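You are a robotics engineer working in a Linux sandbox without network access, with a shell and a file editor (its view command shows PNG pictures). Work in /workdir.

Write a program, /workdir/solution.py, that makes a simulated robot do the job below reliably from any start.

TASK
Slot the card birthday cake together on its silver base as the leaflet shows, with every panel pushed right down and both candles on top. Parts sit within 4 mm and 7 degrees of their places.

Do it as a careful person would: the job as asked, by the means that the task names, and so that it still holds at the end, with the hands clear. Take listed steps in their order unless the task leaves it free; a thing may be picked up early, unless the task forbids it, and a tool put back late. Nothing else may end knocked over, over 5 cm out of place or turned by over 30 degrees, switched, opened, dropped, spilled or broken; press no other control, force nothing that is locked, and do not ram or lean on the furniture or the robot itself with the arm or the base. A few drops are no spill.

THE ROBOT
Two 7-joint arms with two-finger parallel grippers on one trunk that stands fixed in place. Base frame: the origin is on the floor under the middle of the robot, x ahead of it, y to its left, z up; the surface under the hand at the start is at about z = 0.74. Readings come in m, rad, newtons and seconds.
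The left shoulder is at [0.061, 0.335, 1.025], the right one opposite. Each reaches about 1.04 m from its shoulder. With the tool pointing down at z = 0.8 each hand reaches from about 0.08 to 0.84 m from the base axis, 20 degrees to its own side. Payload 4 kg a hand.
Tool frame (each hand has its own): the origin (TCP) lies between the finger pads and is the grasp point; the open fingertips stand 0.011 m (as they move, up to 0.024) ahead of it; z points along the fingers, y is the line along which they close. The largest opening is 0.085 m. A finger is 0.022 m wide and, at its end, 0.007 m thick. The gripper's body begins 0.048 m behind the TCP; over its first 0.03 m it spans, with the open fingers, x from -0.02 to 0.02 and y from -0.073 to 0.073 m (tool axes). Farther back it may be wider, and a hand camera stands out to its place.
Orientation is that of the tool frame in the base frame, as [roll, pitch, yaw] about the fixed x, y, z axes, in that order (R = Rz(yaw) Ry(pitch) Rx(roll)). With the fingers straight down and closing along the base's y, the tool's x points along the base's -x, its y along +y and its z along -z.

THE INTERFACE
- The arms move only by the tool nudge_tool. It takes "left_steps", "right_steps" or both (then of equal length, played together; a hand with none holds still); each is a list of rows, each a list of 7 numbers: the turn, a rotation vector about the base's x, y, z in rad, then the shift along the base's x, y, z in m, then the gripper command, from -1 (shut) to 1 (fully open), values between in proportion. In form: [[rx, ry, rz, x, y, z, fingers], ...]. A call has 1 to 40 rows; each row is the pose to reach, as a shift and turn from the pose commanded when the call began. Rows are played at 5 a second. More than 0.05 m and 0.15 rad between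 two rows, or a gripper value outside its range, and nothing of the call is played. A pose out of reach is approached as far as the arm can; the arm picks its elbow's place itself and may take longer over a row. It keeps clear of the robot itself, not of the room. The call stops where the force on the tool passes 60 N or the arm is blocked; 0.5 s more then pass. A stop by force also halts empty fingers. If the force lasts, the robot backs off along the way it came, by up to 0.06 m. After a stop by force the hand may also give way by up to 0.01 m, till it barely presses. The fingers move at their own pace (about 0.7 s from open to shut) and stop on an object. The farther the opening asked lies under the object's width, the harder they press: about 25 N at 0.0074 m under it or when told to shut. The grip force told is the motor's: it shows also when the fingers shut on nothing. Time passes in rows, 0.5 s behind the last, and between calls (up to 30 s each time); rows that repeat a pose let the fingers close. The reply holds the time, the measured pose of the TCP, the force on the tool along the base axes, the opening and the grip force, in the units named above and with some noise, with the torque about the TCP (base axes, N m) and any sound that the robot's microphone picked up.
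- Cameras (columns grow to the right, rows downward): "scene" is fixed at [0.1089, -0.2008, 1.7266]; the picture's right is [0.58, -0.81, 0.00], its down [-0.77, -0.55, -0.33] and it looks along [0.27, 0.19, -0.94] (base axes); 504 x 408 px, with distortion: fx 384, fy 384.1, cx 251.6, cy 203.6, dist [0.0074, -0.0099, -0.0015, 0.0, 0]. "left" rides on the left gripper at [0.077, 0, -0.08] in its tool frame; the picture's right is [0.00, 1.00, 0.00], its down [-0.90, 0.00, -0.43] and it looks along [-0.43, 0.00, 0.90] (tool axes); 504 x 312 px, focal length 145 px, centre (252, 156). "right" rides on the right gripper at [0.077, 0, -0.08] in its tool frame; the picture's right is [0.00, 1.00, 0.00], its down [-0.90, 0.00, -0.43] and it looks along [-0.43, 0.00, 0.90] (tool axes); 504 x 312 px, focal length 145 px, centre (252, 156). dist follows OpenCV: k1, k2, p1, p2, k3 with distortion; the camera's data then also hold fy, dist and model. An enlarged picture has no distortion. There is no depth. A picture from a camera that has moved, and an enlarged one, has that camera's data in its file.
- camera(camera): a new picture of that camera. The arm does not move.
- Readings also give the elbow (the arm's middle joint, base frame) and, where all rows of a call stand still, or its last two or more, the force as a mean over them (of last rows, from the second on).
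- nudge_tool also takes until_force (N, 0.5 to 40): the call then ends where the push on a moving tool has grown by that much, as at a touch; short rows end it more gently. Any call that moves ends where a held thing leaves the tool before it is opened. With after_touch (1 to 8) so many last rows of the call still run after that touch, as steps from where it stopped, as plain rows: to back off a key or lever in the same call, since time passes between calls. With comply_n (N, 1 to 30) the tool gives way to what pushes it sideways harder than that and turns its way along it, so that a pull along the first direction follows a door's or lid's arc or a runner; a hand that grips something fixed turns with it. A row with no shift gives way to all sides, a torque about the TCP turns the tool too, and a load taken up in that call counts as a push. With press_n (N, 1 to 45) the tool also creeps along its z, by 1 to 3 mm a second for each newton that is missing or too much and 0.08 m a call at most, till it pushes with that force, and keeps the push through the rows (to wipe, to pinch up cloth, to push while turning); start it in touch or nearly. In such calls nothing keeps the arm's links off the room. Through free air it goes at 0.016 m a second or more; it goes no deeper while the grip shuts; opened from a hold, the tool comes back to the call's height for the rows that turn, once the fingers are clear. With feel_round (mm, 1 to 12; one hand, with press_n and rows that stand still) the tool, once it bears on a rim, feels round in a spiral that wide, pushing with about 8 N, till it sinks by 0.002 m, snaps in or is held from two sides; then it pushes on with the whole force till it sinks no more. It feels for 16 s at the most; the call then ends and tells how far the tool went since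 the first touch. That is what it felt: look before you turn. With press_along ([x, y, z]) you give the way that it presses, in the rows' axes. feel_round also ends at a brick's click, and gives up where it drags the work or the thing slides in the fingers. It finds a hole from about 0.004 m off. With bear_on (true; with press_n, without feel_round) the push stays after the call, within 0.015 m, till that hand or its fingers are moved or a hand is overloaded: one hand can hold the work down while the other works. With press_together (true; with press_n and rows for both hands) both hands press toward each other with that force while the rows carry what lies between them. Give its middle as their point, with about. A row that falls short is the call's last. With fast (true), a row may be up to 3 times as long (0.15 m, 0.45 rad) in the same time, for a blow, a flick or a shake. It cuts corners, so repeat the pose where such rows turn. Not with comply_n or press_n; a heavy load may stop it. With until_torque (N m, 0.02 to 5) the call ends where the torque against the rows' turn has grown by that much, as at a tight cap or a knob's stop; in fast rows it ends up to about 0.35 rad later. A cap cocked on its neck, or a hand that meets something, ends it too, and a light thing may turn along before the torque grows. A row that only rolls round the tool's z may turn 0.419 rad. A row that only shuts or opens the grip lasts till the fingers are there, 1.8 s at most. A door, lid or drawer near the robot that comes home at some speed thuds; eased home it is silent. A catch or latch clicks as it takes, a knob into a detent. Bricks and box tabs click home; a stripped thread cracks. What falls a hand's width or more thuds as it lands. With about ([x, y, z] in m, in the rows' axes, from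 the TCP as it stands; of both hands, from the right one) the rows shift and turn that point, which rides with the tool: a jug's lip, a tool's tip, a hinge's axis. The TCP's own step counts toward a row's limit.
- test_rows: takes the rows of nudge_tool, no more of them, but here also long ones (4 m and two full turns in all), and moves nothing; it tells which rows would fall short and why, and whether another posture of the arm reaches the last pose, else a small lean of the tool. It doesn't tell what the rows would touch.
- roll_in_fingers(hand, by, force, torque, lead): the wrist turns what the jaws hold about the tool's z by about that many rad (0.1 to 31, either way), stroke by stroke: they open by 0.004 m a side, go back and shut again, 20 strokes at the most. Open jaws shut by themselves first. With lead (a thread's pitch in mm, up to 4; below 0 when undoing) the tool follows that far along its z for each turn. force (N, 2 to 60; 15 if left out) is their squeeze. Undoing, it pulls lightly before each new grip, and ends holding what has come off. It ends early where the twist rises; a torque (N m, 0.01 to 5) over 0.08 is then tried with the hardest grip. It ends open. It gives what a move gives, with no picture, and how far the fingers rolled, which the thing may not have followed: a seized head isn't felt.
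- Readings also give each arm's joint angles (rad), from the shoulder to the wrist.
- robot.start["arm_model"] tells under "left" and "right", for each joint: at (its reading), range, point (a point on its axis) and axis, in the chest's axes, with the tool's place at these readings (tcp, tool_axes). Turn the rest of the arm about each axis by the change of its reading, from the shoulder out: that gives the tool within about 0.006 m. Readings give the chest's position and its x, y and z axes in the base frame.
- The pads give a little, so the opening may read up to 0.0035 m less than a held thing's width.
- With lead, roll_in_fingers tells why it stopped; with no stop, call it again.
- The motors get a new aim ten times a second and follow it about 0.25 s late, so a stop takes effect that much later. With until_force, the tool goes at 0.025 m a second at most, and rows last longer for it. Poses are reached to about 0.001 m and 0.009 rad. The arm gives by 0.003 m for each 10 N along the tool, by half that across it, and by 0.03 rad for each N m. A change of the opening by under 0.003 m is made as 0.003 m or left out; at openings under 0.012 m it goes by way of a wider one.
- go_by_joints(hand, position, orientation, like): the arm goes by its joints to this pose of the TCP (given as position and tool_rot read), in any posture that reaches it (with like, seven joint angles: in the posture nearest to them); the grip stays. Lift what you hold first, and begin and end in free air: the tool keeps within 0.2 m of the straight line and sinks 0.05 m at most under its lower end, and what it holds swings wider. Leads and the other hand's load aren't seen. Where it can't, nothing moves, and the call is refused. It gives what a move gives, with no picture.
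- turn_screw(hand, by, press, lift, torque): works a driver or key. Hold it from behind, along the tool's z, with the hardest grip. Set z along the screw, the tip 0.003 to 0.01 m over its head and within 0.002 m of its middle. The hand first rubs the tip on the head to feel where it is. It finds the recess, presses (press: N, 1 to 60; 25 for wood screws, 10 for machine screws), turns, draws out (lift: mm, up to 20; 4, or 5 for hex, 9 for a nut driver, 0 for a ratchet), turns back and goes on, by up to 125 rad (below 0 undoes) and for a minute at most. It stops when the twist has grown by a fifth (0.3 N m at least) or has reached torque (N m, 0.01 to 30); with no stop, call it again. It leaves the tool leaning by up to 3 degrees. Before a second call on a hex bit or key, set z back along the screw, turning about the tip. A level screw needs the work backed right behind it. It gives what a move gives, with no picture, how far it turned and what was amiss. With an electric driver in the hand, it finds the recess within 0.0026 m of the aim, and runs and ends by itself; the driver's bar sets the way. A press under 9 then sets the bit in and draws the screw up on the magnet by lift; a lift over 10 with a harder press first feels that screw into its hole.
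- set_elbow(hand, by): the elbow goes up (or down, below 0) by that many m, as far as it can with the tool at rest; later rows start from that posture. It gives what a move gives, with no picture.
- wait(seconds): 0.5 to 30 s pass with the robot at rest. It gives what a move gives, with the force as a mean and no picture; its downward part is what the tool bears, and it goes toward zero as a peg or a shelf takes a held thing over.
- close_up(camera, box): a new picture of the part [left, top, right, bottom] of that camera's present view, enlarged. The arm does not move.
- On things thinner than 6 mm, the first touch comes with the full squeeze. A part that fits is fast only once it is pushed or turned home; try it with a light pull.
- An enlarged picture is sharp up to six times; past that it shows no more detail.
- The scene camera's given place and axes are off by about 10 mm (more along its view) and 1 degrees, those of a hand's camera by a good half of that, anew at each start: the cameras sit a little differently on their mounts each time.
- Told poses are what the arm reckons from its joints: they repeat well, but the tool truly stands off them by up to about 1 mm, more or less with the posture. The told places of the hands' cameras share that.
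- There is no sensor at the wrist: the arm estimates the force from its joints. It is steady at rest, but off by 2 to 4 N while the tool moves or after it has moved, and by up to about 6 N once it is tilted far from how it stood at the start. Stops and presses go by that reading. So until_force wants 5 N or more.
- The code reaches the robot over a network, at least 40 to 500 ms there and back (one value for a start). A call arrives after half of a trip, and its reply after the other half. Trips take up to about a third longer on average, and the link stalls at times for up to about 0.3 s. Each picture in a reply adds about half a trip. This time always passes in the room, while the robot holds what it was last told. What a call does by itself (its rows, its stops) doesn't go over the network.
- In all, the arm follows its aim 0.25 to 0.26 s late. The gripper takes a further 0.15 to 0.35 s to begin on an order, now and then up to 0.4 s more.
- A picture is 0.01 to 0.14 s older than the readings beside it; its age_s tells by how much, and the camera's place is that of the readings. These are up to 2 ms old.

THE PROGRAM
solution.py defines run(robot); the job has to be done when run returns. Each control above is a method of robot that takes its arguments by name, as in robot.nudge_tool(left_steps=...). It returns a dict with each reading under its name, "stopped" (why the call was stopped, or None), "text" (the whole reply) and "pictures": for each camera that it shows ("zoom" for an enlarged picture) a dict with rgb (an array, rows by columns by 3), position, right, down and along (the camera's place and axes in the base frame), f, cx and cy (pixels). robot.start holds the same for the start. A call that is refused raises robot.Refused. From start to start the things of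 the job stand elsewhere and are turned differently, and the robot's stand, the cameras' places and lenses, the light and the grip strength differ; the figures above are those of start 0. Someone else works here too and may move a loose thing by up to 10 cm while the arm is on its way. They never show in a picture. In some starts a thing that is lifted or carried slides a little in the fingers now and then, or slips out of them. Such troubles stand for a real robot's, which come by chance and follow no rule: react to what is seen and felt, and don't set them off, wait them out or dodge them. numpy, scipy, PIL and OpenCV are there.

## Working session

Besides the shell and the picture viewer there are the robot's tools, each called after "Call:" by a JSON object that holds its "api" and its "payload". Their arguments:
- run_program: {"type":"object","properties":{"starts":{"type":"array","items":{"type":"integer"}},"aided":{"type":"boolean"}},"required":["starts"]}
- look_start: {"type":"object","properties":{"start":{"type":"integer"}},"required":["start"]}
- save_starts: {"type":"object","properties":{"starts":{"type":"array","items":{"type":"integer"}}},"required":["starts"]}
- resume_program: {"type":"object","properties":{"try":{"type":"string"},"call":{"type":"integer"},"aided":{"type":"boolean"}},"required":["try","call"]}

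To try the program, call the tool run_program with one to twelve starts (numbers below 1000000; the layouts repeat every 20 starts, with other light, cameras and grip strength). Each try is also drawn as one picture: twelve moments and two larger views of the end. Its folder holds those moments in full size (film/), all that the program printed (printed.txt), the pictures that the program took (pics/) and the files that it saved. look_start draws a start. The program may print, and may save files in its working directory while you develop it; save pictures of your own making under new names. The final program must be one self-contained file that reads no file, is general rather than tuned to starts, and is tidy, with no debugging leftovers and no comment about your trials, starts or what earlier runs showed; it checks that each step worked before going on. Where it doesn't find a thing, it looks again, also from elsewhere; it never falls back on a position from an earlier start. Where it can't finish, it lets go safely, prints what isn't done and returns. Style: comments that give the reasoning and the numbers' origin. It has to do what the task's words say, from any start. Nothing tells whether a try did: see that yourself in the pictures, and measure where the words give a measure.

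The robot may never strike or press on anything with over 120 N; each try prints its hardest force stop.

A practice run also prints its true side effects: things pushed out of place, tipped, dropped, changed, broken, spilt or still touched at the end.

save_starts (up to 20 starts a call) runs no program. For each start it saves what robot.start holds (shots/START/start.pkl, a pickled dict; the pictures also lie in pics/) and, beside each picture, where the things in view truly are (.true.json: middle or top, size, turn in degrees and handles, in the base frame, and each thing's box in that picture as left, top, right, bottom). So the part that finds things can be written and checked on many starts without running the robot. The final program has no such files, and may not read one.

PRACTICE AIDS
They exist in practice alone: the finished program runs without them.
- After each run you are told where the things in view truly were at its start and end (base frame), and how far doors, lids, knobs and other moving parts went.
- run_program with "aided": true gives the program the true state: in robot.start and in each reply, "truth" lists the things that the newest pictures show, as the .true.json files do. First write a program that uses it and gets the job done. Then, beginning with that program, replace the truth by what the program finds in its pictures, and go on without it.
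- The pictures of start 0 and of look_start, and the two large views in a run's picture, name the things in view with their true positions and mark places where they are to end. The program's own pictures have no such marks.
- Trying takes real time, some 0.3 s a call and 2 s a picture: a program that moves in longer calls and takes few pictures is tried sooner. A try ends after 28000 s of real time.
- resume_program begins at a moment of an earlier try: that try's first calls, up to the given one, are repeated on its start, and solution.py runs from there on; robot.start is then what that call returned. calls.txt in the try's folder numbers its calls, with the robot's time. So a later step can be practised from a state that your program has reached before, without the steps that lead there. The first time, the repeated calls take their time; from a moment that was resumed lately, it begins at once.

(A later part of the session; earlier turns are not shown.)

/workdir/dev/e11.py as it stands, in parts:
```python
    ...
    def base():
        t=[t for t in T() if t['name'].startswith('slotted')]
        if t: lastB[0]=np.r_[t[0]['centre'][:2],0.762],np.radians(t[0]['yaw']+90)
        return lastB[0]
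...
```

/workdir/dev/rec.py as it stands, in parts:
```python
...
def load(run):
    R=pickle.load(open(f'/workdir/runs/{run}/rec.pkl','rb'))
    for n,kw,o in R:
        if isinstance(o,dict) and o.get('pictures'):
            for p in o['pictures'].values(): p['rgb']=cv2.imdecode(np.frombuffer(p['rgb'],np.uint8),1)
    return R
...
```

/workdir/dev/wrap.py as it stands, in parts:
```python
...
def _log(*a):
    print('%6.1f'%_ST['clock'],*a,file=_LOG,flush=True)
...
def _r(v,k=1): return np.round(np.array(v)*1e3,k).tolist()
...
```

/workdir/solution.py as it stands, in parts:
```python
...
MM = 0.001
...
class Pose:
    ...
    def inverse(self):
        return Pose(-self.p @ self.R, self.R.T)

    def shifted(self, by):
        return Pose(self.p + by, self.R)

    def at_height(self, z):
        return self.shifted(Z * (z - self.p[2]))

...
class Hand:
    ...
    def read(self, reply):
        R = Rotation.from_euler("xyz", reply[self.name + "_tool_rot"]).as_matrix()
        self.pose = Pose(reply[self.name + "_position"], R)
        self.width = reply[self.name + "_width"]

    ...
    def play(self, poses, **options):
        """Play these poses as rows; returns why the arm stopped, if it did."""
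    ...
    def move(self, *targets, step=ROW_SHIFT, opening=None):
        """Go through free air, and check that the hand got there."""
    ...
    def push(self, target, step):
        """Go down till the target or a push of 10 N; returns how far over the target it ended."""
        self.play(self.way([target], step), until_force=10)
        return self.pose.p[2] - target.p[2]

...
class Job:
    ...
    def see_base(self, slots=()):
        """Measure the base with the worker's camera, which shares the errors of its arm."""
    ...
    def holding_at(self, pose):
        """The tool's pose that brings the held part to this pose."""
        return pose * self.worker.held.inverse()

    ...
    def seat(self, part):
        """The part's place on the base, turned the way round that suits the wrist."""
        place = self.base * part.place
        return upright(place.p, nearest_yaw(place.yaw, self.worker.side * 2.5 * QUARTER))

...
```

```bash
cd /workdir; python - <<'EOF'
import glob,re,numpy as np
for d in sorted(glob.glob('runs/016_*')):
    out=[];cur=None
    for l in open(d+'/log.txt'):
        m=re.match(r'(\S+) (\w+) (\[.*?\]|None)',l)
        if not m: continue
        z=eval(m.group(3)); z=z and z[2]
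        if m.group(2)=='shut': cur=[]; z0=z; out.append(cur)
        elif cur is not None and m.group(2) in('lift','up','out','back','low'): cur.append(None if z is None or z0 is None else int(z-z0))
    print(d,len(out),[c for c in out if any(v is None or abs(v)>2 for v in c)])
EOF
```

```text
runs/016_start11 14 [[0, 1, 0, 0, -5], [0, -5, -9, -10, -9], [0, 0, 0, -5, -5]]
runs/016_start2 14 [[0, 1, 1, -3, -3], [-5, -5, -6, -5, -5]]
runs/016_start24 14 [[1, -4, -3, -3, -3], [0, 1, 1, -11, -11], [-20, -20, -22, -22, -22], [-16, -17, -16, -17, -16], [1, 0, -5, -5, -5]]
runs/016_start28 14 [[-1, 0, 0, -6, -5], [-20, -19, -20, -20, -20]]
runs/016_start30 14 [[-20, -20, -20, -20, -20]]
runs/016_start41 9 [[1, 1, 0, -6, -6], [1, -3, -2, -10, -9], [1, 0, 0, -165]]
runs/016_start42 14 [[1, -4, -5, -5, -5], [1, -5, -6, -7, -6], [1, 1, -6, -6, -6]]
runs/016_start43 14 []
```

```bash
cd /workdir; for s in 24 27 28 34; do echo == $s; grep -E "track_base|lower|add |press_down" runs/014_start$s/log.txt | sed -E 's/^ *[0-9.]+ #[0-9]+ //; s/track_base moved//; s/ttilt.*//; s/err.*tyaw/ty/' | tr '\n' ';' | sed 's/add \([a-z ]*\) None *;/ <\1>\n/g'; done
```

```text
== 24
 [0.29, -0.84] yaw 0.12 ty -90.0 ; [-0.32, 0.19] yaw 0.12 ty -90.0 ;lower  2.2 ;press_down tall pink panel -0.0 ; <tall pink panel>
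 [0.41, -0.72] yaw 0.20 ty -90.0 ; [-0.64, 0.06] yaw 0.20 ty -90.0 ;lower  -0.2 ; <medium pink panel>
 [0.48, -0.24] yaw 0.24 ty -90.0 ; [0.07, 0.33] yaw 0.24 ty -90.0 ;lower  -0.2 ; <medium pink panel>
 [0.13, -0.25] yaw 0.20 ty -90.0 ; [-0.6, -0.1] yaw 0.20 ty -90.0 ;lower  -0.2 ; <low pink panel>
 [-0.08, -0.13] yaw 0.49 ty -90.0 ; [0.63, 0.22] yaw 0.49 ty -90.0 ;lower  0.3 ; <low pink panel>
 [-0.09, -0.88] yaw 0.49 ty -90.0 ; [-0.22, -0.05] yaw 0.49 ty -90.0 ;lower  0.6 ;add tall cream panel None (1.1s); [-0.51, 0.13] yaw 0.49 ty -90.0 ; [0.28, 0.17] yaw 0.49 ty -90.0 ;lower  0.7 ; <medium cream panel>
 [-0.07, -0.04] yaw 0.49 ty -90.0 ; [0.07, -0.06] yaw 0.49 ty -90.0 ;lower  1.0 ; <medium cream panel>
 [-0.14, 0.2] yaw 0.49 ty -90.0 ; [0.21, 0.16] yaw 0.49 ty -90.0 ;lower  1.1 ; <low cream panel>
 [-0.11, 0.17] yaw 0.49 ty -90.0 ; [-0.15, -0.16] yaw 0.49 ty -90.0 ;lower  0.8 ; <low cream panel>
 [0.31, -0.33] yaw 0.49 ty -90.0 ; [-0.17, 0.05] yaw 0.49 ty -90.0 ;lower  1.2 ; <candle>
 [-0.03, 0.03] yaw 0.49 ty -90.0 ; [0.2, -0.02] yaw 0.49 ty -90.0 ;lower  1.0 ; <candle>
== 27
 [2.1, 1.05] yaw 0.25 ty -90.0 ; [-0.46, 0.36] yaw 0.25 ty -90.0 ;lower  0.3 ; <tall pink panel>
 [0.44, -0.26] yaw 0.30 ty -90.0 ; [-0.32, -0.36] yaw 0.30 ty -90.0 ;lower  inf ; [0.63, 0.02] yaw 0.25 ty -90.0 ; [-0.67, 0.36] yaw 0.25 ty -90.0 ;lower  0.4 ;add medium pink panel None (1.1s); [0.64, 0.18] yaw 0.34 ty -90.0 ; [-0.28, -0.0] yaw 0.34 ty -90.0 ;lower  0.1 ; <medium pink panel>
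 [0.79, -0.22] yaw 0.52 ty -90.0 ; [-0.39, 0.05] yaw 0.52 ty -90.0 ;lower  0.1 ; <low pink panel>
 [1.23, -0.04] yaw 0.55 ty -90.0 ; [-0.86, 0.84] yaw 0.55 ty -90.0 ;lower  0.5 ; <low pink panel>
 [-0.8, -2.11] yaw 0.55 ty -90.0 ; [0.21, 0.28] yaw 0.55 ty -90.0 ;lower  -0.6 ;add tall cream panel None (1.0s); [-0.23, -0.17] yaw 0.55 ty -90.0 ; [-0.22, 0.29] yaw 0.55 ty -90.0 ;lower  -0.6 ; <medium cream panel>
 [-0.61, -0.31] yaw 0.55 ty -89.0 ; [-0.1, 0.03] yaw 0.55 ty -89.0 ;lower  -0.6 ; <medium cream panel>
 [-0.64, -0.22] yaw 0.55 ty -90.0 ; [-0.0, 0.15] yaw 0.55 ty -90.0 ;lower  -0.1 ; <low cream panel>
 [-0.09, -0.06] yaw 0.55 ty -90.0 ; [0.13, -0.01] yaw 0.55 ty -90.0 ;lower  -0.5 ; <low cream panel>
 [-0.39, 0.04] yaw 0.55 ty -90.0 ; [-0.21, -0.03] yaw 0.55 ty -90.0 ;lower  -1.0 ; <candle>
 [0.36, -0.03] yaw 0.55 ty -90.0 ; [-0.17, 0.16] yaw 0.55 ty -90.0 ;lower  -1.0 ; <candle>
== 28
 [0.75, 0.28] yaw -0.17 ty -90.0 ; [0.2, -0.1] yaw -0.17 ty -90.0 ;lower  0.1 ; <tall pink panel>
 [-0.12, -0.15] yaw -0.25 ty -90.0 ; [0.7, 0.11] yaw -0.25 ty -90.0 ;lower  0.3 ; <medium pink panel>
 [0.2, 0.02] yaw -0.38 ty -90.0 ; [0.29, -0.05] yaw -0.38 ty -90.0 ;lower  0.1 ;add medium pink panel None (1.2s); [-0.33, 0.59] yaw -0.47 ty -90.0 ; [0.55, 0.03] yaw -0.47 ty -90.0 ;lower  2.3 ;press_down low pink panel -1.2 ; <low pink panel>
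 [0.04, -0.09] yaw -0.72 ty -90.0 ; [-0.1, -0.5] yaw -0.72 ty -90.0 ;lower  0.0 ; <low pink panel>
 [-1.12, 0.64] yaw -0.72 ty -90.0 ; [0.12, 0.17] yaw -0.72 ty -90.0 ;lower  -0.8 ;add tall cream panel None (1.1s); [-0.0, -0.26] yaw -0.72 ty -90.0 ; [-0.15, 0.13] yaw -0.72 ty -90.0 ;lower  2.0 ;press_down medium cream panel -2.1 ; <medium cream panel>
 [-1.24, -0.3] yaw -0.72 ty -90.0 ; [-0.33, 0.07] yaw -0.72 ty -90.0 ;lower  -0.8 ; <medium cream panel>
 [-0.37, -0.24] yaw -0.72 ty -90.0 ; [0.51, -0.07] yaw -0.72 ty -90.0 ;lower  -1.2 ; <low cream panel>
 [-0.45, 0.3] yaw -0.72 ty -90.0 ; [0.3, -0.36] yaw -0.72 ty -90.0 ;lower  -0.9 ; <low cream panel>
 [-0.56, 0.27] yaw -0.72 ty -91.0 ; [-0.16, -0.28] yaw -0.72 ty -91.0 ;lower  -1.3 ; <candle>
 [0.15, 0.43] yaw -0.72 ty -91.0 ; [-0.03, -0.36] yaw -0.72 ty -91.0 ;lower  -0.7 ; <candle>
== 34
 [-0.59, 0.24] yaw 0.11 ty -90.0 ; [-0.26, -0.06] yaw 0.11 ty -90.0 ;lower  -0.1 ; <tall pink panel>
 [0.51, -0.22] yaw 0.09 ty -90.0 ; [0.03, -0.04] yaw 0.09 ty -90.0 ;lower  -0.1 ; <medium pink panel>
 [-0.24, -0.04] yaw 0.16 ty -90.0 ; [0.25, 0.15] yaw 0.16 ty -90.0 ;lower  0.1 ; <medium pink panel>
 [0.18, 0.07] yaw 0.12 ty -90.0 ; [-0.23, -0.55] yaw 0.12 ty -90.0 ;lower  -0.3 ; <low pink panel>
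 [0.5, 0.19] yaw 0.16 ty -90.0 ; [-0.46, 0.27] yaw 0.16 ty -90.0 ;lower  0.0 ; <low pink panel>
 [0.49, -0.55] yaw 0.16 ty -90.0 ; [-0.12, -0.06] yaw 0.16 ty -90.0 ;lower  -0.1 ;add tall cream panel None (1.1s); [0.42, 0.0] yaw 0.16 ty -90.0 ; [-0.02, 0.25] yaw 0.16 ty -90.0 ;lower  -0.1 ; <medium cream panel>
 [0.04, 0.17] yaw 0.16 ty -90.0 ; [0.22, -0.32] yaw 0.16 ty -90.0 ;lower  -0.3 ; <medium cream panel>
 [0.14, 0.25] yaw 0.16 ty -90.0 ; [0.07, 0.35] yaw 0.16 ty -90.0 ;lower  0.1 ; <low cream panel>
 [0.12, 0.32] yaw 0.16 ty -90.0 ; [-0.02, 0.13] yaw 0.16 ty -90.0 ;lower  -0.1 ; <low cream panel>
 [0.04, 1.59] yaw 0.16 ty -91.0 ; [0.26, -0.13] yaw 0.16 ty -91.0 ;lower  -0.6 ; <candle>
 [0.11, 0.36] yaw 0.16 ty -91.0 ; [-0.18, -0.3] yaw 0.16 ty -91.0 ;lower  -0.6 ; <candle>
```

```bash
cd /workdir; python - <<'EOF'
import pickle,numpy as np
for s in (24,27,28,34):
    R=pickle.load(open(f'runs/014_start{s}/rec.pkl','rb'))
    T=[o['truth'] for n,k,o in R if isinstance(o,dict) and o.get('truth')]
    t=T[-1]; B=[x for x in t if 'slotted' in x['name']]
    print(s,len(t))
    if not B: continue
    B=np.array(B[0]['centre'])
    for x in t:
        if 'card' in x['name'] and 'leaf' not in x['name']: print('  ',x['name'],np.round((np.array(x['centre'])-B)*1e3,1),x['yaw'],x['tilt'],x.get('foot_top_z'))
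print(x)
EOF
ls runs/014_start34 runs/014_start34/film; tail -25 runs/014_start34/log.txt | cut -c1-150
```

```text
24 15
   low pink card panel [-58.   0.  18.] -90.0 0 [0.753, 0.796]
   medium pink card panel [30.  1. 32.] -90.0 0 [0.753, 0.824]
   tall pink card panel [ 0.  0. 46.] -90.0 1 [0.753, 0.85]
   medium pink card panel [-30.   0.  32.] -90.0 0 [0.753, 0.824]
   low pink card panel [58.  1. 18.] -90.0 0 [0.753, 0.796]
   low cream card panel [ 0. 58. 23.] 0.0 0 [0.762, 0.796]
   medium cream card panel [  0. -30.  37.] 0.0 0 [0.762, 0.824]
   tall cream card panel [ 0.  0. 50.] 0.0 0 [0.762, 0.85]
   medium cream card panel [ 0. 30. 37.] 0.0 0 [0.762, 0.824]
   low cream card panel [  0. -58.  23.] 0.0 0 [0.762, 0.796]
   card candle [  1. -15. 106.] -179.0 1 [0.835, 0.889]
   card candle [  1.  15. 106.] -180.0 1 [0.835, 0.889]
27 15
   low pink card panel [-58.  -1.  18.] -90.0 0 [0.753, 0.796]
   medium pink card panel [30.  0. 32.] -90.0 0 [0.753, 0.824]
   tall pink card panel [ 0.  0. 45.] -90.0 0 [0.753, 0.85]
   medium pink card panel [-30.  -1.  32.] -90.0 0 [0.753, 0.824]
   low pink card panel [58.  0. 18.] -90.0 0 [0.753, 0.796]
   low cream card panel [ 0. 58. 23.] 0.0 0 [0.762, 0.796]
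   medium cream card panel [  0. -30.  37.] 0.0 0 [0.762, 0.824]
   tall cream card panel [ 0.  0. 50.] 0.0 0 [0.762, 0.85]
   medium cream card panel [ 0. 30. 37.] 0.0 0 [0.762, 0.824]
   low cream card panel [  0. -59.  23.] 0.0 0 [0.762, 0.796]
   card candle [  0. -16. 106.] -180.0 0 [0.835, 0.889]
   card candle [  0.  15. 106.] -179.0 0 [0.835, 0.889]
28 15
   low pink card panel [-58.   0.  18.] -91.0 0 [0.753, 0.796]
   medium pink card panel [30. -1. 32.] -91.0 0 [0.753, 0.824]
   tall pink card panel [ 0.  0. 45.] -91.0 0 [0.753, 0.85]
   medium pink card panel [-30.   0.  32.] -91.0 0 [0.753, 0.824]
   low pink card panel [58. -2. 18.] -91.0 0 [0.753, 0.796]
   low cream card panel [ 1. 57. 23.] -1.0 0 [0.762, 0.796]
   medium cream card panel [  0. -31.  37.] -1.0 0 [0.762, 0.824]
   tall cream card panel [ 0. -1. 50.] -1.0 0 [0.762, 0.85]
   medium cream card panel [ 1. 29. 37.] -1.0 0 [0.762, 0.824]
   low cream card panel [ -1. -58.  23.] -1.0 0 [0.762, 0.796]
   card candle [ -3. -15. 106.] 179.0 8 [0.834, 0.889]
   card candle [  0.  15. 106.] 179.0 0 [0.835, 0.889]
34 15
   low pink card panel [-57.   2.  18.] -91.0 0 [0.753, 0.796]
   medium pink card panel [31.  0. 32.] -91.0 0 [0.753, 0.824]
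   tall pink card panel [ 1.  0. 46.] -91.0 1 [0.753, 0.85]
   medium pink card panel [-29.   1.  32.] -91.0 0 [0.753, 0.824]
   low pink card panel [59.  0. 18.] -91.0 0 [0.753, 0.796]
   low cream card panel [ 1. 59. 23.] -1.0 0 [0.762, 0.796]
   medium cream card panel [  0. -29.  37.] -1.0 0 [0.762, 0.824]
   tall cream card panel [ 1.  1. 50.] -1.0 0 [0.762, 0.85]
   medium cream card panel [ 1. 31. 37.] -1.0 0 [0.762, 0.824]
   low cream card panel [  0. -57.  23.] -1.0 0 [0.762, 0.796]
   card candle [  5.  15. 106.] 180.0 9 [0.834, 0.89]
   card candle [  2. -15. 106.] -180.0 1 [0.835, 0.889]
{'name': 'birthday cake leaflet', 'centre': [0.705, 0.075, 0.873], 'size': [0.42, 0.193, 0.265], 'yaw': -83.0, 'tilt': 0, 'foot_top_z': [0.74, 1.005]}
runs/014_start34:
calls.txt
film
film.png
log.txt
pics
printed.txt
rec.pkl
solution.py

runs/014_start34/film:
00_0s.png
01_23s.png
02_48s.png
03_73s.png
04_96s.png
05_127s.png
06_161s.png
07_208s.png
08_266s.png
09_329s.png
10_410s.png
11_495s.png
 439.3 #258 push short -0.5 lat [0.4, 0.41] F [0.1, -1.9, 1.0]  
 445.6 #262 match_held from guess [-0.7, -0.0, -0.1] tilt 0.1 err [-0.5, 0.3, 0.0] tyaw -180.0 ttilt 0 
 445.6 #263 track_base moved [0.04, 1.59] yaw 0.16 err [0.5, 0.5, 0.1] tyaw -91.0 ttilt 0 
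 447.5 #265 track_base moved [0.26, -0.13] yaw 0.16 err [0.8, 0.4, 0.1] tyaw -91.0 ttilt 0 
 448.9 #266 push short 0.6 lat [0.53, -0.73] F [0.5, -0.3, 0.4]  
 450.1 #267 push short 3.4 lat [1.13, -1.03] F [-0.9, -0.9, 5.1]  
 451.4 #268 push short 0.3 lat [0.53, -0.78] F [0.0, -1.4, -0.7]  
 452.6 #269 push short 0.1 lat [0.43, -0.68] F [0.0, -0.4, 0.8]  
 453.8 #270 push short 4.4 lat [1.02, -0.78] F [-0.4, -2.7, 8.4]  
 453.8 #270 lower  -0.6 
 457.0 #273 add candle None 
 460.9 #275 unwind right off [0.3, -0.5, 0.5] q [0.147, 0.131, -0.014, 1.663, 0.007, 1.347, -0.164] 
 460.9 #276 survey candle [([-140.0, 35.0], 90)] 
 465.2 #278 match_standing from guess [-0.4, 3.4, 0.0] yaw 89.7 err [1.7, 0.5, 0.1] tyaw -90.0 ttilt 0 
 471.8 #280 push short -0.3 lat [-0.36, 0.6] F [-0.5, -0.3, 0.1]  
 478.2 #284 match_held from guess [-0.7, 0.0, -0.3] tilt 0.1 err [-0.5, -0.6, -0.0] tyaw -180.0 ttilt 0 
 478.2 #285 track_base moved [0.11, 0.36] yaw 0.16 err [0.9, 0.7, 0.1] tyaw -91.0 ttilt 0 
 480.1 #287 track_base moved [-0.18, -0.3] yaw 0.16 err [0.7, 0.4, 0.1] tyaw -91.0 ttilt 0 
 481.5 #288 push short 0.2 lat [0.76, 0.02] F [-1.3, 0.4, -0.8]  
 482.7 #289 push short -0.2 lat [0.16, 0.42] F [-0.9, -1.1, 0.3]  
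 483.9 #290 push short 4.4 lat [1.26, -0.08] F [-0.8, -2.8, 6.9]  
 483.9 #290 lower  -0.6 
 487.5 #293 add candle None 
 491.3 #295 unwind right off [0.1, -0.2, 0.5] q [0.133, 0.133, -0.028, 1.663, 0.005, 1.347, -0.157] 
 494.6 #296 unwind left off [0.3, 0.4, 0.2] q [-0.042, 0.126, -0.115, 1.672, 0.016, 1.342, -0.075] 
```

```bash
cd /workdir; python - <<'EOF'
import pickle,numpy as np
for s,a in ((28,0),(34,0)):
    R=pickle.load(open(f'runs/014_start{s}/rec.pkl','rb'))
    print('==',s,len(R))
    for i,(n,k,o) in list(enumerate(R))[-36:]:
        if not isinstance(o,dict): continue
        c=[(x['centre'],x['yaw'],x['tilt']) for x in o.get('truth',[]) if 'candle' in x['name'] and x['centre'][2]>.8]
        h='right' if 'right_steps' in k else 'left' if 'left_steps' in k else k.get('hand',k.get('camera'))
        print(i,n[:8],h,o.get(f'{h}_position'),o.get(f'{h}_width'),o.get(f'{h}_ft_force'),c)
EOF
```

```text
== 28 310
274 nudge_to right [0.5626, 0.0001, 0.9228] 0.0139 [0.5, 1.1, -0.4] [([0.563, 0.001, 0.862], 179.0, 0)]
275 nudge_to right [0.563, -0.0004, 0.9635] 0.0139 [-0.1, 0.6, 0.7] [([0.563, 0.001, 0.862], 179.0, 0)]
276 go_by_jo right [0.5624, -0.2767, 1.0634] 0.0139 [0.1, 0.9, -0.6] [([0.563, 0.001, 0.862], 179.0, 0)]
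277 close_up right None None None [([0.563, 0.001, 0.862], 179.0, 0)]
278 nudge_to right [0.4429, -0.025, 0.8927] 0.0853 [-0.3, 0.9, -0.7] [([0.563, 0.001, 0.862], 179.0, 0)]
279 close_up right None None None [([0.563, 0.001, 0.862], 179.0, 0)]
280 nudge_to right [0.4262, -0.0259, 0.8282] 0.0223 [0.7, 1.3, 0.9] [([0.563, 0.001, 0.862], 179.0, 0)]
281 nudge_to right [0.4253, -0.0271, 0.803] 0.0223 [-0.2, -0.3, 0.5] [([0.563, 0.001, 0.862], 179.0, 0)]
282 nudge_to right [0.4248, -0.027, 0.8032] 0.0025 [-1.2, -0.2, 0.8] [([0.563, 0.001, 0.862], 179.0, 0)]
283 nudge_to right [0.4254, -0.0265, 0.8233] 0.0025 [0.7, -0.2, -1.3] [([0.563, 0.001, 0.862], 179.0, 0)]
284 nudge_to right [0.5616, 0.0137, 0.9594] 0.0025 [-1.4, 0.4, -0.8] [([0.563, 0.001, 0.862], 179.0, 0), ([0.563, 0.014, 0.933], -180.0, 0)]
285 close_up left None None None [([0.563, 0.001, 0.862], 179.0, 0), ([0.563, 0.014, 0.934], -180.0, 0)]
286 close_up right None None None [([0.563, 0.001, 0.862], 179.0, 0), ([0.563, 0.014, 0.934], -180.0, 0)]
287 nudge_to right [0.5611, 0.0299, 0.9063] 0.0025 [-0.2, 0.3, 0.2] [([0.563, 0.001, 0.862], 179.0, 0), ([0.563, 0.03, 0.88], 179.0, 0)]
288 close_up right None None None [([0.563, 0.001, 0.862], 179.0, 0), ([0.563, 0.03, 0.88], 179.0, 0)]
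289 nudge_to right [0.5622, 0.029, 0.8987] 0.0025 [-0.4, 1.2, -0.1] [([0.563, 0.001, 0.862], 179.0, 0), ([0.564, 0.03, 0.873], 179.0, 0)]
290 nudge_to right [0.5626, 0.0287, 0.8948] 0.0025 [0.0, 0.7, 4.4] [([0.565, 0.001, 0.862], 179.0, 1), ([0.565, 0.029, 0.869], 179.0, 1)]
291 nudge_to right [0.5614, 0.0276, 0.8984] 0.0025 [-0.1, 0.8, -2.2] [([0.563, 0.001, 0.862], 179.0, 0), ([0.564, 0.028, 0.872], 179.0, 0)]
292 nudge_to right [0.5625, 0.028, 0.8947] 0.0025 [-0.9, -0.5, 3.8] [([0.564, 0.001, 0.862], 179.0, 0), ([0.565, 0.029, 0.869], 179.0, 1)]
293 nudge_to right [0.5616, 0.0294, 0.8978] 0.0025 [0.4, 0.2, -1.2] [([0.564, 0.001, 0.862], 179.0, 0), ([0.564, 0.03, 0.872], 179.0, 0)]
294 nudge_to right [0.5628, 0.0294, 0.8947] 0.0025 [-0.3, -0.9, 5.6] [([0.565, 0.001, 0.862], 179.0, 1), ([0.565, 0.03, 0.869], 179.0, 1)]
295 nudge_to right [0.5616, 0.0276, 0.8984] 0.0025 [-0.3, 0.6, -0.9] [([0.563, 0.001, 0.862], 179.0, 0), ([0.564, 0.028, 0.873], 179.0, 0)]
296 nudge_to right [0.5622, 0.0277, 0.8946] 0.0025 [-0.1, -0.3, 4.3] [([0.564, 0.001, 0.862], 179.0, 0), ([0.564, 0.028, 0.869], 179.0, 1)]
297 nudge_to right [0.5622, 0.0288, 0.8979] 0.0025 [0.5, 0.5, -1.6] [([0.564, 0.001, 0.862], 179.0, 0), ([0.564, 0.03, 0.872], 179.0, 0)]
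298 nudge_to right [0.5626, 0.0292, 0.8944] 0.0025 [0.4, -0.5, 3.8] [([0.564, 0.001, 0.862], 179.0, 0), ([0.565, 0.03, 0.869], 179.0, 1)]
299 nudge_to right [0.5618, 0.0289, 0.8979] 0.0025 [0.0, -0.3, -2.1] [([0.563, 0.001, 0.862], 179.0, 0), ([0.564, 0.03, 0.872], 179.0, 0)]
300 nudge_to right [0.5628, 0.029, 0.8946] 0.0025 [-0.9, -1.5, 3.5] [([0.564, 0.001, 0.862], 179.0, 1), ([0.565, 0.03, 0.869], 179.0, 1)]
301 nudge_to right [0.5615, 0.0298, 0.898] 0.0025 [-0.1, 0.0, -0.9] [([0.563, 0.001, 0.862], 179.0, 0), ([0.564, 0.03, 0.872], 179.0, 0)]
302 nudge_to right [0.5615, 0.0298, 0.8908] 0.0025 [-1.3, 0.5, -0.1] [([0.563, 0.001, 0.862], 179.0, 0), ([0.564, 0.031, 0.865], 179.0, 0)]
303 nudge_to right [0.5626, 0.0296, 0.8878] 0.0025 [-0.3, -0.3, 5.0] [([0.564, 0.001, 0.862], 179.0, 0), ([0.565, 0.03, 0.862], 179.0, 1)]
304 nudge_to right [0.5629, 0.0298, 0.8879] 0.0025 [-0.6, -0.3, 0.4] [([0.565, 0.001, 0.862], 179.0, 1), ([0.565, 0.031, 0.862], 179.0, 1)]
305 nudge_to right [0.5629, 0.0298, 0.8879] 0.0139 [-0.5, -0.2, -0.3] [([0.561, 0.001, 0.862], 179.0, 8), ([0.564, 0.031, 0.862], 179.0, 0)]
306 nudge_to right [0.5636, 0.0294, 0.9225] 0.0139 [0.1, 0.5, -1.2] [([0.561, 0.001, 0.862], 179.0, 8), ([0.564, 0.031, 0.862], 179.0, 0)]
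307 nudge_to right [0.5629, 0.0287, 0.9634] 0.0139 [0.0, 0.1, 0.1] [([0.561, 0.001, 0.862], 179.0, 8), ([0.564, 0.031, 0.862], 179.0, 0)]
308 go_by_jo right [0.5624, -0.2764, 1.0628] 0.0139 [-0.1, 0.6, -0.6] [([0.561, 0.001, 0.862], 179.0, 8), ([0.564, 0.031, 0.862], 179.0, 0)]
309 go_by_jo left [0.5627, 0.3037, 1.0635] 0.0853 [0.9, -1.1, 1.1] [([0.561, 0.001, 0.862], 179.0, 8), ([0.564, 0.031, 0.862], 179.0, 0)]
== 34 297
261 nudge_to right [0.4165, 0.0163, 0.9586] 0.0023 [1.3, -1.4, 0.3] [([0.416, 0.017, 0.934], -180.0, 0)]
262 close_up left None None None [([0.416, 0.016, 0.934], -180.0, 0)]
263 close_up right None None None [([0.416, 0.016, 0.934], -180.0, 0)]
264 nudge_to right [0.4176, 0.0018, 0.9036] 0.0023 [-0.9, -0.9, 0.8] [([0.416, 0.002, 0.879], -180.0, 0)]
265 close_up right None None None [([0.416, 0.002, 0.879], -180.0, 0)]
266 nudge_to right [0.4185, 0.0031, 0.8973] 0.0023 [0.5, -0.3, 0.4] [([0.417, 0.003, 0.873], -180.0, 0)]
267 nudge_to right [0.4191, 0.0034, 0.8931] 0.0023 [-0.9, -0.9, 5.1] [([0.418, 0.004, 0.869], -180.0, 0)]
268 nudge_to right [0.4185, 0.0031, 0.897] 0.0023 [0.0, -1.4, -0.7] [([0.417, 0.003, 0.872], -180.0, 0)]
269 nudge_to right [0.4184, 0.003, 0.8898] 0.0023 [0.0, -0.4, 0.8] [([0.417, 0.003, 0.865], -180.0, 0)]
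270 nudge_to right [0.419, 0.0031, 0.8861] 0.0023 [-0.4, -2.7, 8.4] [([0.418, 0.003, 0.862], -180.0, 0)]
271 nudge_to right [0.4194, 0.0035, 0.8864] 0.0023 [-1.7, -2.3, 2.5] [([0.418, 0.004, 0.862], -180.0, 1)]
272 nudge_to right [0.4194, 0.0035, 0.8863] 0.014 [-1.0, -1.3, 0.8] [([0.417, 0.003, 0.862], -180.0, 0)]
273 nudge_to right [0.4189, 0.0038, 0.921] 0.014 [-0.4, -1.4, -0.2] [([0.417, 0.003, 0.862], -180.0, 0)]
274 nudge_to right [0.4194, 0.0034, 0.9629] 0.014 [-1.4, -1.4, -1.1] [([0.417, 0.003, 0.862], -180.0, 0)]
275 go_by_jo right [0.4171, -0.2731, 1.0626] 0.014 [-0.6, -1.0, 0.4] [([0.417, 0.003, 0.862], -180.0, 0)]
276 close_up right None None None [([0.417, 0.003, 0.862], -180.0, 0)]
277 nudge_to right [0.2963, 0.0528, 0.8919] 0.0846 [-0.5, -0.6, 1.1] [([0.417, 0.003, 0.862], -180.0, 0)]
278 close_up right None None None [([0.417, 0.003, 0.862], -180.0, 0)]
279 nudge_to right [0.2764, 0.0553, 0.8271] 0.0222 [-0.5, -1.4, -0.2] [([0.417, 0.003, 0.862], -180.0, 0)]
280 nudge_to right [0.2773, 0.0551, 0.8018] 0.0222 [-0.5, -0.3, 0.1] [([0.417, 0.003, 0.862], -180.0, 0)]
281 nudge_to right [0.276, 0.0554, 0.8018] 0.0023 [-2.2, -0.8, -0.6] [([0.417, 0.003, 0.862], -180.0, 0)]
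282 nudge_to right [0.2774, 0.0556, 0.8219] 0.0023 [0.0, -2.2, 0.0] [([0.417, 0.003, 0.862], -180.0, 0)]
283 nudge_to right [0.4172, 0.0173, 0.9589] 0.0023 [-1.1, -1.5, 0.1] [([0.417, 0.018, 0.934], 180.0, 0), ([0.417, 0.003, 0.862], -180.0, 0)]
284 close_up left None None None [([0.417, 0.018, 0.934], -180.0, 0), ([0.417, 0.003, 0.862], -180.0, 0)]
285 close_up right None None None [([0.417, 0.018, 0.934], -180.0, 0), ([0.417, 0.003, 0.862], -180.0, 0)]
286 nudge_to right [0.4169, 0.0327, 0.9036] 0.0023 [-0.7, 0.4, 2.1] [([0.416, 0.033, 0.879], -180.0, 0), ([0.417, 0.003, 0.862], -180.0, 0)]
287 close_up right None None None [([0.416, 0.033, 0.879], -180.0, 0), ([0.417, 0.003, 0.862], -180.0, 0)]
288 nudge_to right [0.4181, 0.0324, 0.8973] 0.0023 [-1.3, 0.4, -0.8] [([0.417, 0.032, 0.872], -180.0, 0), ([0.417, 0.003, 0.862], -180.0, 0)]
289 nudge_to right [0.4175, 0.032, 0.8899] 0.0023 [-0.9, -1.1, 0.3] [([0.417, 0.032, 0.865], -180.0, 0), ([0.417, 0.002, 0.862], -180.0, 0)]
290 nudge_to right [0.4186, 0.0325, 0.8865] 0.0023 [-0.8, -2.8, 6.9] [([0.418, 0.033, 0.862], 180.0, 0), ([0.418, 0.002, 0.862], -180.0, 1)]
291 nudge_to right [0.4187, 0.0327, 0.8866] 0.0023 [0.5, -0.4, 0.5] [([0.418, 0.033, 0.862], 180.0, 1), ([0.419, 0.002, 0.862], -180.0, 1)]
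292 nudge_to right [0.4187, 0.0327, 0.8866] 0.014 [0.6, -0.6, -0.2] [([0.421, 0.032, 0.862], 180.0, 9), ([0.418, 0.002, 0.862], -180.0, 1)]
293 nudge_to right [0.4185, 0.0323, 0.922] 0.014 [-0.7, -2.2, -0.6] [([0.421, 0.032, 0.862], 180.0, 9), ([0.418, 0.002, 0.862], -180.0, 1)]
294 nudge_to right [0.4184, 0.0328, 0.962] 0.014 [0.4, -0.9, -0.8] [([0.421, 0.032, 0.862], 180.0, 9), ([0.418, 0.002, 0.862], -180.0, 1)]
295 go_by_jo right [0.4168, -0.2728, 1.0626] 0.014 [-0.9, -0.2, -0.2] [([0.421, 0.032, 0.862], 180.0, 9), ([0.418, 0.002, 0.862], -180.0, 1)]
296 go_by_jo left [0.417, 0.3078, 1.0623] 0.085 [-1.2, -0.9, 0.0] [([0.421, 0.032, 0.862], 180.0, 9), ([0.418, 0.002, 0.862], -180.0, 1)]
```

```bash
cd /workdir; tail -32 runs/014_start28/log.txt | cut -c1-150 | head -26; python - <<'EOF'
import glob,re,numpy as np
# scatter of the told pose round the target in unobstructed pushes
for d in sorted(glob.glob('runs/014_*')):
    v=[]
    for l in open(d+'/log.txt'):
        m=re.search(r'push short (\S+) lat \[(.*?)\]',l)
        if m and abs(float(m.group(1)))<1.2: v.append(eval(m.group(2))+(float(m.group(1)),))
    v=np.array(v); print(d,len(v),v.mean(0).round(2),v.std(0).round(2))
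EOF
```

```text
 481.0 #268 push short 2.8 lat [0.69, -0.14] F [-0.3, -0.4, 2.6]  
 482.3 #269 push short -0.2 lat [0.27, -0.14] F [0.4, 0.1, -0.9]  
 483.6 #270 push short 0.2 lat [-0.13, -0.03] F [0.5, -1.7, 0.2]  
 484.8 #271 push short 3.7 lat [0.97, -0.24] F [-0.6, -1.0, 5.0]  
 484.8 #271 lower  -1.3 
 488.4 #274 add candle None 
 491.9 #276 unwind right off [-0.4, -0.6, 0.3] q [0.302, 0.476, 0.34, 1.194, -0.148, 1.492, 0.012] 
 491.9 #277 survey candle [([-140.0, -40.0], 90)] 
 496.1 #279 match_standing from guess [2.2, -0.6, 0.0] yaw 89.6 err [0.4, -1.2, 1.1] tyaw -90.0 ttilt 0 
 503.3 #281 push short -0.1 lat [-0.88, -0.05] F [-0.2, -0.3, 0.5]  
 510.0 #285 match_held from guess [1.0, 0.0, -0.3] tilt 0.1 err [0.3, -0.2, -0.0] tyaw -180.0 ttilt 0 
 510.0 #286 track_base moved [0.15, 0.43] yaw -0.72 err [-1.0, -0.7, 1.1] tyaw -91.0 ttilt 0 
 512.2 #288 track_base moved [-0.03, -0.36] yaw -0.72 err [-1.1, -1.0, 1.1] tyaw -91.0 ttilt 0 
 513.8 #289 push short 0.2 lat [0.87, -0.02] F [-0.4, 1.2, -0.1]  
 515.1 #290 push short 3.3 lat [1.27, 0.27] F [0.0, 0.7, 4.4]  
 516.3 #291 push short -0.1 lat [0.08, 0.84] F [-0.1, 0.8, -2.2]  
 517.6 #292 push short 3.2 lat [1.18, 0.42] F [-0.9, -0.5, 3.8]  
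 518.9 #293 push short -0.7 lat [0.26, 0.19] F [0.4, 0.2, -1.2]  
 520.2 #294 push short 3.2 lat [1.46, 0.17] F [-0.3, -0.9, 5.6]  
 521.5 #295 push short -0.1 lat [0.28, 0.24] F [-0.3, 0.6, -0.9]  
 522.9 #296 push short 3.1 lat [0.89, 0.13] F [-0.1, -0.3, 4.3]  
 524.2 #297 push short -0.6 lat [0.87, 0.53] F [0.5, 0.5, -1.6]  
 525.5 #298 push short 2.9 lat [1.27, 0.12] F [0.4, -0.5, 3.8]  
 526.8 #299 push short -0.6 lat [0.47, -0.22] F [0.0, -0.3, -2.1]  
 528.0 #300 push short 3.1 lat [1.47, -0.33] F [-0.9, -1.5, 3.5]  
 529.3 #301 push short -0.5 lat [0.16, 0.39] F [-0.1, 0.0, -0.9]  
runs/014_start11 15 [-0.1   0.1   0.13] [0.41 0.32 0.39]
runs/014_start2 15 [0.1  0.38 0.05] [0.41 0.32 0.31]
runs/014_start24 41 [ 0.01  0.13 -0.03] [0.36 0.33 0.39]
runs/014_start25 15 [-0.2   0.04 -0.07] [0.29 0.36 0.41]
runs/014_start27 55 [ 0.03  0.09 -0.07] [0.37 0.43 0.37]
runs/014_start28 46 [-0.01 -0.03 -0.17] [0.41 0.33 0.38]
runs/014_start30 14 [-0.01  0.1   0.16] [0.4  0.43 0.25]
runs/014_start34 46 [ 0.06  0.16 -0.07] [0.32 0.51 0.39]
```

```bash
cd /workdir; python - <<'EOF'
import pickle,numpy as np
np.set_printoptions(precision=2,suppress=True,linewidth=160)
for s in (24,27,28,34):
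    R=pickle.load(open(f'runs/014_start{s}/rec.pkl','rb'))
    cmd={};E=[]
    for i,(n,k,o) in enumerate(R):
        if not isinstance(o,dict): continue
        if n=='go_by_joints': cmd[k['hand']]=np.array(k['position']); prev=None
        if n=='nudge_tool':
            h='right' if 'right_steps' in k else 'left'
            rows=np.array(k[h+'_steps']); d=rows[-1,3:6]; cmd[h]=cmd[h]+d
            p=np.array(o[h+'_position'])
            if o['stopped']: cmd[h]=p; prev=None; continue
            e=(p-cmd[h])*1e3
            free=abs(o[h+'_ft_force'][2])<2.5
            E.append((i,h,e,d*1e3,free,'until_force' in k))
    a=[(E[j-1][2],E[j][2]) for j in range(1,len(E)) if E[j][5] and E[j][4] and E[j-1][4] and E[j-1][1]==E[j][1] and np.linalg.norm(E[j][3])<30]
    a=np.array(a); print(s,len(a),'mean',a[:,1].mean(0),'std',a[:,1].std(0),'std diff',(a[:,1]-a[:,0]).std(0),'corr',[round(np.corrcoef(a[:,0,c],a[:,1,c])[0,1],2) for c in range(3)])
    if s==28:
        for x in E[-32:]: print('   ',x[0],x[1],x[2],x[3],x[4])
print(R[-8][2]['text'])
EOF
```

```text
24 36 mean [-0.04  0.   -0.19] std [0.27 0.28 0.28] std diff [0.39 0.3  0.43] corr [np.float64(0.1), np.float64(0.4), np.float64(-0.16)]
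27 37 mean [-0.08  0.02 -0.17] std [0.3  0.27 0.25] std diff [0.47 0.34 0.33] corr [np.float64(-0.2), np.float64(0.31), np.float64(0.05)]
28 37 mean [-0.07 -0.08 -0.16] std [0.29 0.28 0.27] std diff [0.38 0.33 0.42] corr [np.float64(0.12), np.float64(0.32), np.float64(-0.15)]
    270 right [ 0.09  0.06 -0.01] [ 0.  0. -7.] True
    271 right [1.19 0.26 3.49] [ 0.  0. -8.] False
    272 right [ 0.22  0.13 -0.15] [0.97 0.23 3.74] True
    273 right [ 0.12  0.13 -0.25] [0. 0. 0.] True
    274 right [0.22 0.23 0.05] [ 0.  0. 35.] True
    275 right [ 0.62 -0.27  0.45] [ 0.   0.  40.3] True
    278 right [-0.64  0.03 -0.09] [-119.26  251.07 -170.3 ] True
    280 right [0.2  0.35 0.01] [-17.54  -1.22 -64.6 ] True
    281 right [ 0.14 -0.54 -0.09] [ -0.84  -0.32 -25.1 ] True
    282 right [-0.36 -0.44  0.11] [0. 0. 0.] True
    283 right [0.24 0.06 0.21] [ 0.  0. 20.] True
    284 right [-0.17 -0.14 -0.59] [136.62  40.4  136.9 ] True
    287 right [-0.44  0.41  0.18] [ -0.23  15.65 -53.87] True
    289 right [0.43 0.42 0.36] [ 0.23 -0.91 -7.77] True
    290 right [0.83 0.12 3.46] [ 0.  0. -7.] False
    291 right [-0.36 -0.43  0.06] [-0.01 -0.55  7.  ] True
    292 right [ 0.74 -0.03  3.36] [ 0.  0. -7.] False
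    293 right [-0.18  0.22 -0.54] [0.01 1.15 7.  ] True
    294 right [1.02 0.22 3.36] [ 0.  0. -7.] False
    295 right [-0.16  0.17  0.06] [-0.02 -1.75  7.  ] True
    296 right [0.44 0.27 3.26] [ 0.  0. -7.] False
    297 right [ 0.42 -0.13 -0.44] [0.02 1.5  7.  ] True
    298 right [0.82 0.27 3.06] [ 0.  0. -7.] False
    299 right [ 0.03  0.62 -0.44] [-0.01 -0.65  7.  ] True
    300 right [1.03 0.72 3.26] [ 0.  0. -7.] False
    301 right [-0.29  0.02 -0.34] [0.02 1.5  7.  ] True
    302 right [-0.29  0.02 -0.54] [ 0.  0. -7.] True
    303 right [ 0.81 -0.18  4.46] [ 0.  0. -8.] False
    304 right [-0.14  0.61  0.28] [ 1.25 -0.59  4.27] True
    305 right [-0.14  0.61  0.28] [0. 0. 0.] True
    306 right [ 0.56  0.21 -0.12] [ 0.  0. 35.] True
    307 right [-0.14 -0.49  0.19] [ 0.   0.  40.6] True
34 36 mean [-0.03  0.01 -0.23] std [0.29 0.25 0.3 ] std diff [0.41 0.29 0.4 ] corr [np.float64(0.15), np.float64(0.33), np.float64(0.04)]
clock: 482.7
left_position: [0.4147, 0.2251, 0.9923]
left_tool_rot: [-3.136, 0.695, 1.578]
left_ft_force: [0.3, 0.3, -1.0]
left_ft_torque: [-0.08, -0.08, 0.08]
left_width: 0.085
left_grasp_force: 0.1
left_joint angles: [-0.206, 0.295, 0.068, 1.957, -0.737, 1.223, -0.922]
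left_elbow: [0.1791, 0.36, 1.4268]
right_position: [0.4175, 0.032, 0.8899]
right_tool_rot: [3.135, -0.002, 0.0]
right_ft_force: [-0.9, -1.1, 0.3]
right_ft_torque: [0.14, -0.02, 0.06]
right_width: 0.0023
right_grasp_force: 24.4
right_joint angles: [0.705, 0.628, -0.143, 1.51, 0.106, 1.016, -0.878]
right_elbow: [0.251, -0.1739, 1.3662]
right joints allow a turn about the tool's z of: [3.142, -4.712]
chest position: [0.0, -0.0001, 1.0247]
chest axes: [[1.0, 0.0, 0.0], [0.0, 1.0, 0.0], [0.0, 0.0, 1.0]]
```

```bash
cd /workdir; awk '/add tall pink/{f=1} /add medium pink/{if(f) exit} f' runs/014_start27/log.txt | cut -c1-150; python dev/summ.py 014 | grep -E "==|taps"; python dev/summ.py 013 | grep -E "==|taps"
```

```text
  88.5 #54 add tall pink panel None 
  96.0 #56 unwind left off [-0.1, 0.1, -0.0] q [0.251, 0.487, 0.363, 1.185, -0.169, 1.499, 0.087] 
  96.0 #57 survey medium pink panel [([31.0, 290.0], -90), ([-25.0, 290.0], -90), ([-76.0, 290.0], -89), ([-131.0, 290.0], -89)] 
  99.2 #59 match_standing from guess [-0.5, -0.3, 0.0] yaw 90.4 err [0.8, 0.9, 0.7] tyaw -90.0 ttilt 1 
 105.6 #61 push short -0.5 lat [0.38, 0.11] F [0.7, 0.8, 0.6]  
 111.9 #65 match_held from guess [-0.4, -1.9, 0.1] tilt -0.0 err [-0.1, -0.8, 0.6] tyaw 180.0 ttilt 0 
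 115.1 #67 track_base moved [0.44, -0.26] yaw 0.30 err [2.4, 0.7, 0.2] tyaw -90.0 ttilt 0 
 117.2 #69 track_base moved [-0.32, -0.36] yaw 0.30 err [2.0, 0.3, 0.2] tyaw -90.0 ttilt 0 
 118.5 #70 push short 0.1 lat [0.68, 0.47] F [0.3, 1.7, 1.0]  
 119.7 #71 push short 4.4 lat [0.18, 1.06] F [-0.2, 2.8, 7.1]  
 120.9 #72 push short 0.0 lat [-0.32, 0.46] F [0.8, 0.8, 0.3]  
 122.0 #73 push short 4.1 lat [-0.02, 1.16] F [-1.5, 0.4, 7.6]  
 123.2 #74 push short 0.4 lat [0.08, 0.36] F [-0.5, 1.5, -1.0]  
 124.4 #75 push short 4.1 lat [-0.02, 1.16] F [-0.3, 2.6, 6.4]  
 125.5 #76 push short -0.4 lat [0.38, 0.97] F [-0.1, 0.9, 1.2]  
 126.7 #77 push short 4.2 lat [0.18, 1.26] F [-0.8, 1.6, 5.9]  
 127.9 #78 push short 0.4 lat [0.28, 0.37] F [0.0, 1.1, -0.6]  
 129.1 #79 push short 4.3 lat [0.28, 1.37] F [-0.8, 2.4, 6.3]  
 130.2 #80 push short 0.2 lat [0.18, 1.26] F [0.6, 1.5, -1.4]  
 131.4 #81 push short 4.1 lat [0.18, 1.06] F [-0.7, 3.7, 4.7]  
 132.6 #82 push short 0.5 lat [0.09, -0.04] F [1.5, 2.0, -0.9]  
 133.7 #83 push short 4.1 lat [0.18, 1.26] F [-1.1, 2.4, 6.4]  
 134.9 #84 push short 0.1 lat [-0.22, 0.66] F [0.5, 2.6, -1.0]  
 136.1 #85 push short 4.2 lat [0.08, 1.46] F [0.0, 1.9, 6.3]  
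 137.3 #86 push short 0.3 lat [-0.02, 0.36] F [-0.8, 1.7, 0.1]  
 138.4 #87 push short 4.0 lat [-0.32, 1.46] F [-0.3, 2.4, 5.4]  
 139.6 #88 push short -0.1 lat [-0.12, 0.56] F [0.2, 0.9, -0.9]  
 140.8 #89 push short 4.2 lat [-0.22, 1.06] F [-0.5, 3.0, 1.3] stop 
 140.8 #89 lower  inf 
 144.3 #91 match_held from guess [0.1, -2.1, 0.3] tilt -0.1 err [0.6, -0.5, 1.0] tyaw 180.0 ttilt 0 
 147.5 #93 track_base moved [0.63, 0.02] yaw 0.25 err [2.7, 0.4, 0.2] tyaw -90.0 ttilt 0 
 149.7 #95 track_base moved [-0.67, 0.36] yaw 0.25 err [2.0, 0.7, 0.2] tyaw -90.0 ttilt 0 
 150.9 #96 push short 0.0 lat [0.07, -0.1] F [1.1, 2.9, -1.4]  
 152.1 #97 push short 0.3 lat [-0.12, -0.3] F [1.3, 1.2, 1.9]  
 153.5 #98 push short 5.4 lat [0.38, 0.7] F [-1.8, 3.2, 9.0]  
 153.5 #98 lower  0.4 
== 014_start2 t=234 pink panel, low pink panel, low pink panel, tall cream panel, medium cream panel, medium cream panel, low cream panel, low cream panel, candle, candle
   taps 2:3.0 8:-0.1 | relbow-By -0.35 q4max 2.03
== 014_start11 t=339  not found standing on the board. | Not done: tall cream panel, medium cream panel, medium cream panel, low cream panel, low cream panel, candle, candle
   taps 1:0.1 2:0.5 1:0.2 1:0.1 1:0.8 | relbow-By -0.29 q4max 2.33
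== 014_start24 t=469 The cake is built.
   taps 1:2.2 2:-0.2 3:-0.2 1:-0.2 1:0.3 1:0.6 1:0.7 1:1.0 1:1.1 1:0.8 3:1.2 1:1.0 | relbow-By -0.41 q4max 2.43
== 014_start25 t=278  not found standing on the board. | Not done: tall cream panel, medium cream panel, medium cream panel, low cream panel, low cream panel, candle, candle
   taps 1:0.1 1:-0.1 1:0.0 1:0.3 1:-0.1 | relbow-By -0.34 q4max 2.44
== 014_start27 t=506 The cake is built.
   taps 5:0.3 10:inf 1:0.4 4:0.1 3:0.1 1:0.5 1:-0.6 1:-0.6 1:-0.6 1:-0.1 1:-0.5 1:-1.0 1:-1.0 | relbow-By -0.37 q4max 2.11
== 014_start28 t=543 The cake is built.
   taps 1:0.1 1:0.3 1:0.1 1:2.3 1:0.0 1:-0.8 1:2.0 1:-0.8 1:-1.2 1:-0.9 4:-1.3 7:-0.7 | relbow-By -0.37 q4max 2.10
== 014_start30 t=299 ing on the board. | Not done: low pink panel, tall cream panel, medium cream panel, medium cream panel, low cream panel, low cream panel, candle, candle
   taps 1:0.1 1:-0.1 1:-0.8 1:-0.4 | relbow-By -0.33 q4max 2.09
== 014_start34 t=494 The cake is built.
   taps 10:-0.1 1:-0.1 1:0.1 1:-0.3 1:0.0 1:-0.1 1:-0.1 1:-0.3 1:0.1 1:-0.1 2:-0.6 1:-0.6 | relbow-By -0.37 q4max 2.44
== 013_start5 t=200 . | Not done: low pink panel, low pink panel, tall cream panel, medium cream panel, medium cream panel, low cream panel, low cream panel, candle, candle
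   taps 1:True 1:True 1:True | relbow-By -0.35 q4max 2.37
== 013_start7 t=356 . | Not done: low pink panel, low pink panel, tall cream panel, medium cream panel, medium cream panel, low cream panel, low cream panel, candle, candle
   taps 1:True 9:True 1:True 12:False 12:False 12:False 12:False | relbow-By -0.38 q4max 1.91
== 013_start12 t=525 The cake is built.
   taps 1:True 1:True 3:True 1:True 1:True 1:True 1:True 1:True 1:True 1:True 1:True 1:True | relbow-By -0.45 q4max 2.22
```

```bash
cd /workdir; ls view | head -80; ls runs/014_start27/pics | head -20
```

```text
a.png
b.png
grip.png
r_lp_1.png
r_mp_0.png
r_tp_0.png
r_tp_1.png
r_tp_2.png
scenes0.png
scenes1.png
000_left.json
000_left.png
000_right.json
000_right.png
000_scene.json
000_scene.png
005_scene.json
005_scene.png
006_left.json
006_left.png
007_right.json
007_right.png
009_left.json
009_left.png
012_zoom.json
012_zoom.png
014_zoom.json
014_zoom.png
017_zoom.json
017_zoom.png
```

```bash
cd /workdir; grep -ln "feel_round\|press_n" dev/*.py old/* runs/*/solution.py 2>/dev/null; grep -n "feel_round" -r dev old | cut -c1-220
```

```text
dev/e15.py
dev/e16.py
runs/018_start41/solution.py
runs/019_start1/solution.py
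```

```bash
cd /workdir; cp -r src old/src_v2; cat > dev/e19.py <<'EOF'

_lower=Job.lower
def lower(self,seat,catch):
    h=_lower(self,seat,catch)
    part=self.todo[0]; k=12-len(self.todo)
    if k not in (0,6,10) or abs(h)>3*MM: return h
    hand=self.worker
    def up(z=catch+4*MM): hand.move(self.holding_at((hand.pose*hand.held).at_height(seat.p[2]+z)),step=.01)
    up(catch-5*MM); mid=(hand.pose*hand.held).p; up(catch+6*MM); self.see_base()
    bias=(mid-self.seat(part).p)*[1,1,0]; _log('EXP bias',_r(bias,2))
    def trial(al,ac,how):
        up(); self.see_base(); s=self.seat(part).shifted(bias); b0=self.base.p
        line=s.shifted(s.R@[al*MM,ac*MM,0])
        hand.play([self.holding_at(line.shifted(Z*(catch+3*MM)))]*2)
        t0=_ST['clock']
        if how=='tap':
            hand.push(self.holding_at(line.shifted(Z*(catch-4*MM))),step=4*MM); txt=''
        elif how=='feel':
            hand.play([self.holding_at(line.shifted(Z*(catch+.5*MM)))]*2)
            o=self.robot.nudge_tool(**{hand.name+'_steps':[[0,0,0,0,0,0,-1]]*2},press_n=8,feel_round=3)
            hand.read(o); hand.aim=hand.pose; txt=str(o['stopped'])+' | '+' '.join(l for l in o['text'].split('\n') if not l.startswith(('left','right','chest','clock')))
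        else:
            hand.push(self.holding_at(line.shifted(Z*(catch-3*MM))),step=4*MM); txt=''
            for r in (.8,1.5,2.2):
                if (hand.pose*hand.held).p[2]-s.p[2]<catch-2*MM: break
                n=int(6+r*2)
                hand.play([self.holding_at(line.shifted(s.R@[r*MM*np.sin(a),r*MM*np.cos(a),catch-3*MM])) for a in np.linspace(0,2*np.pi,n+1)]); txt+=' r%.1f'%r
        at=(s.inverse()*hand.pose*hand.held).p; t1=_ST['clock']
        up(); self.see_base()
        _log('EXP',part.name,how,(al,ac),'at',_r(at[:2]),'h-catch %.1f'%((at[2]-catch)*1e3),'dt %.1f'%(t1-t0),'base',_r(self.base.p-b0),txt[:260])
    for al,ac in ((0,0),(1,0),(-1,0),(1.6,0),(-1.6,0),(2.4,0),(0,.6),(0,-.6),(0,1.1),(0,-1.1)): trial(al,ac,'tap')
    for how in ('feel','wig'):
        for al,ac in ((0,1.3),(1.5,-1.3),(-2,0),(0,-2)): trial(al,ac,how)
    up(); self.see_base()
    return _lower(self,self.seat(part).shifted(bias),catch)
Job.lower=lower
EOF
cat src/*.py dev/wrap.py dev/e19.py > solution.py
```

```text
(no output)
```

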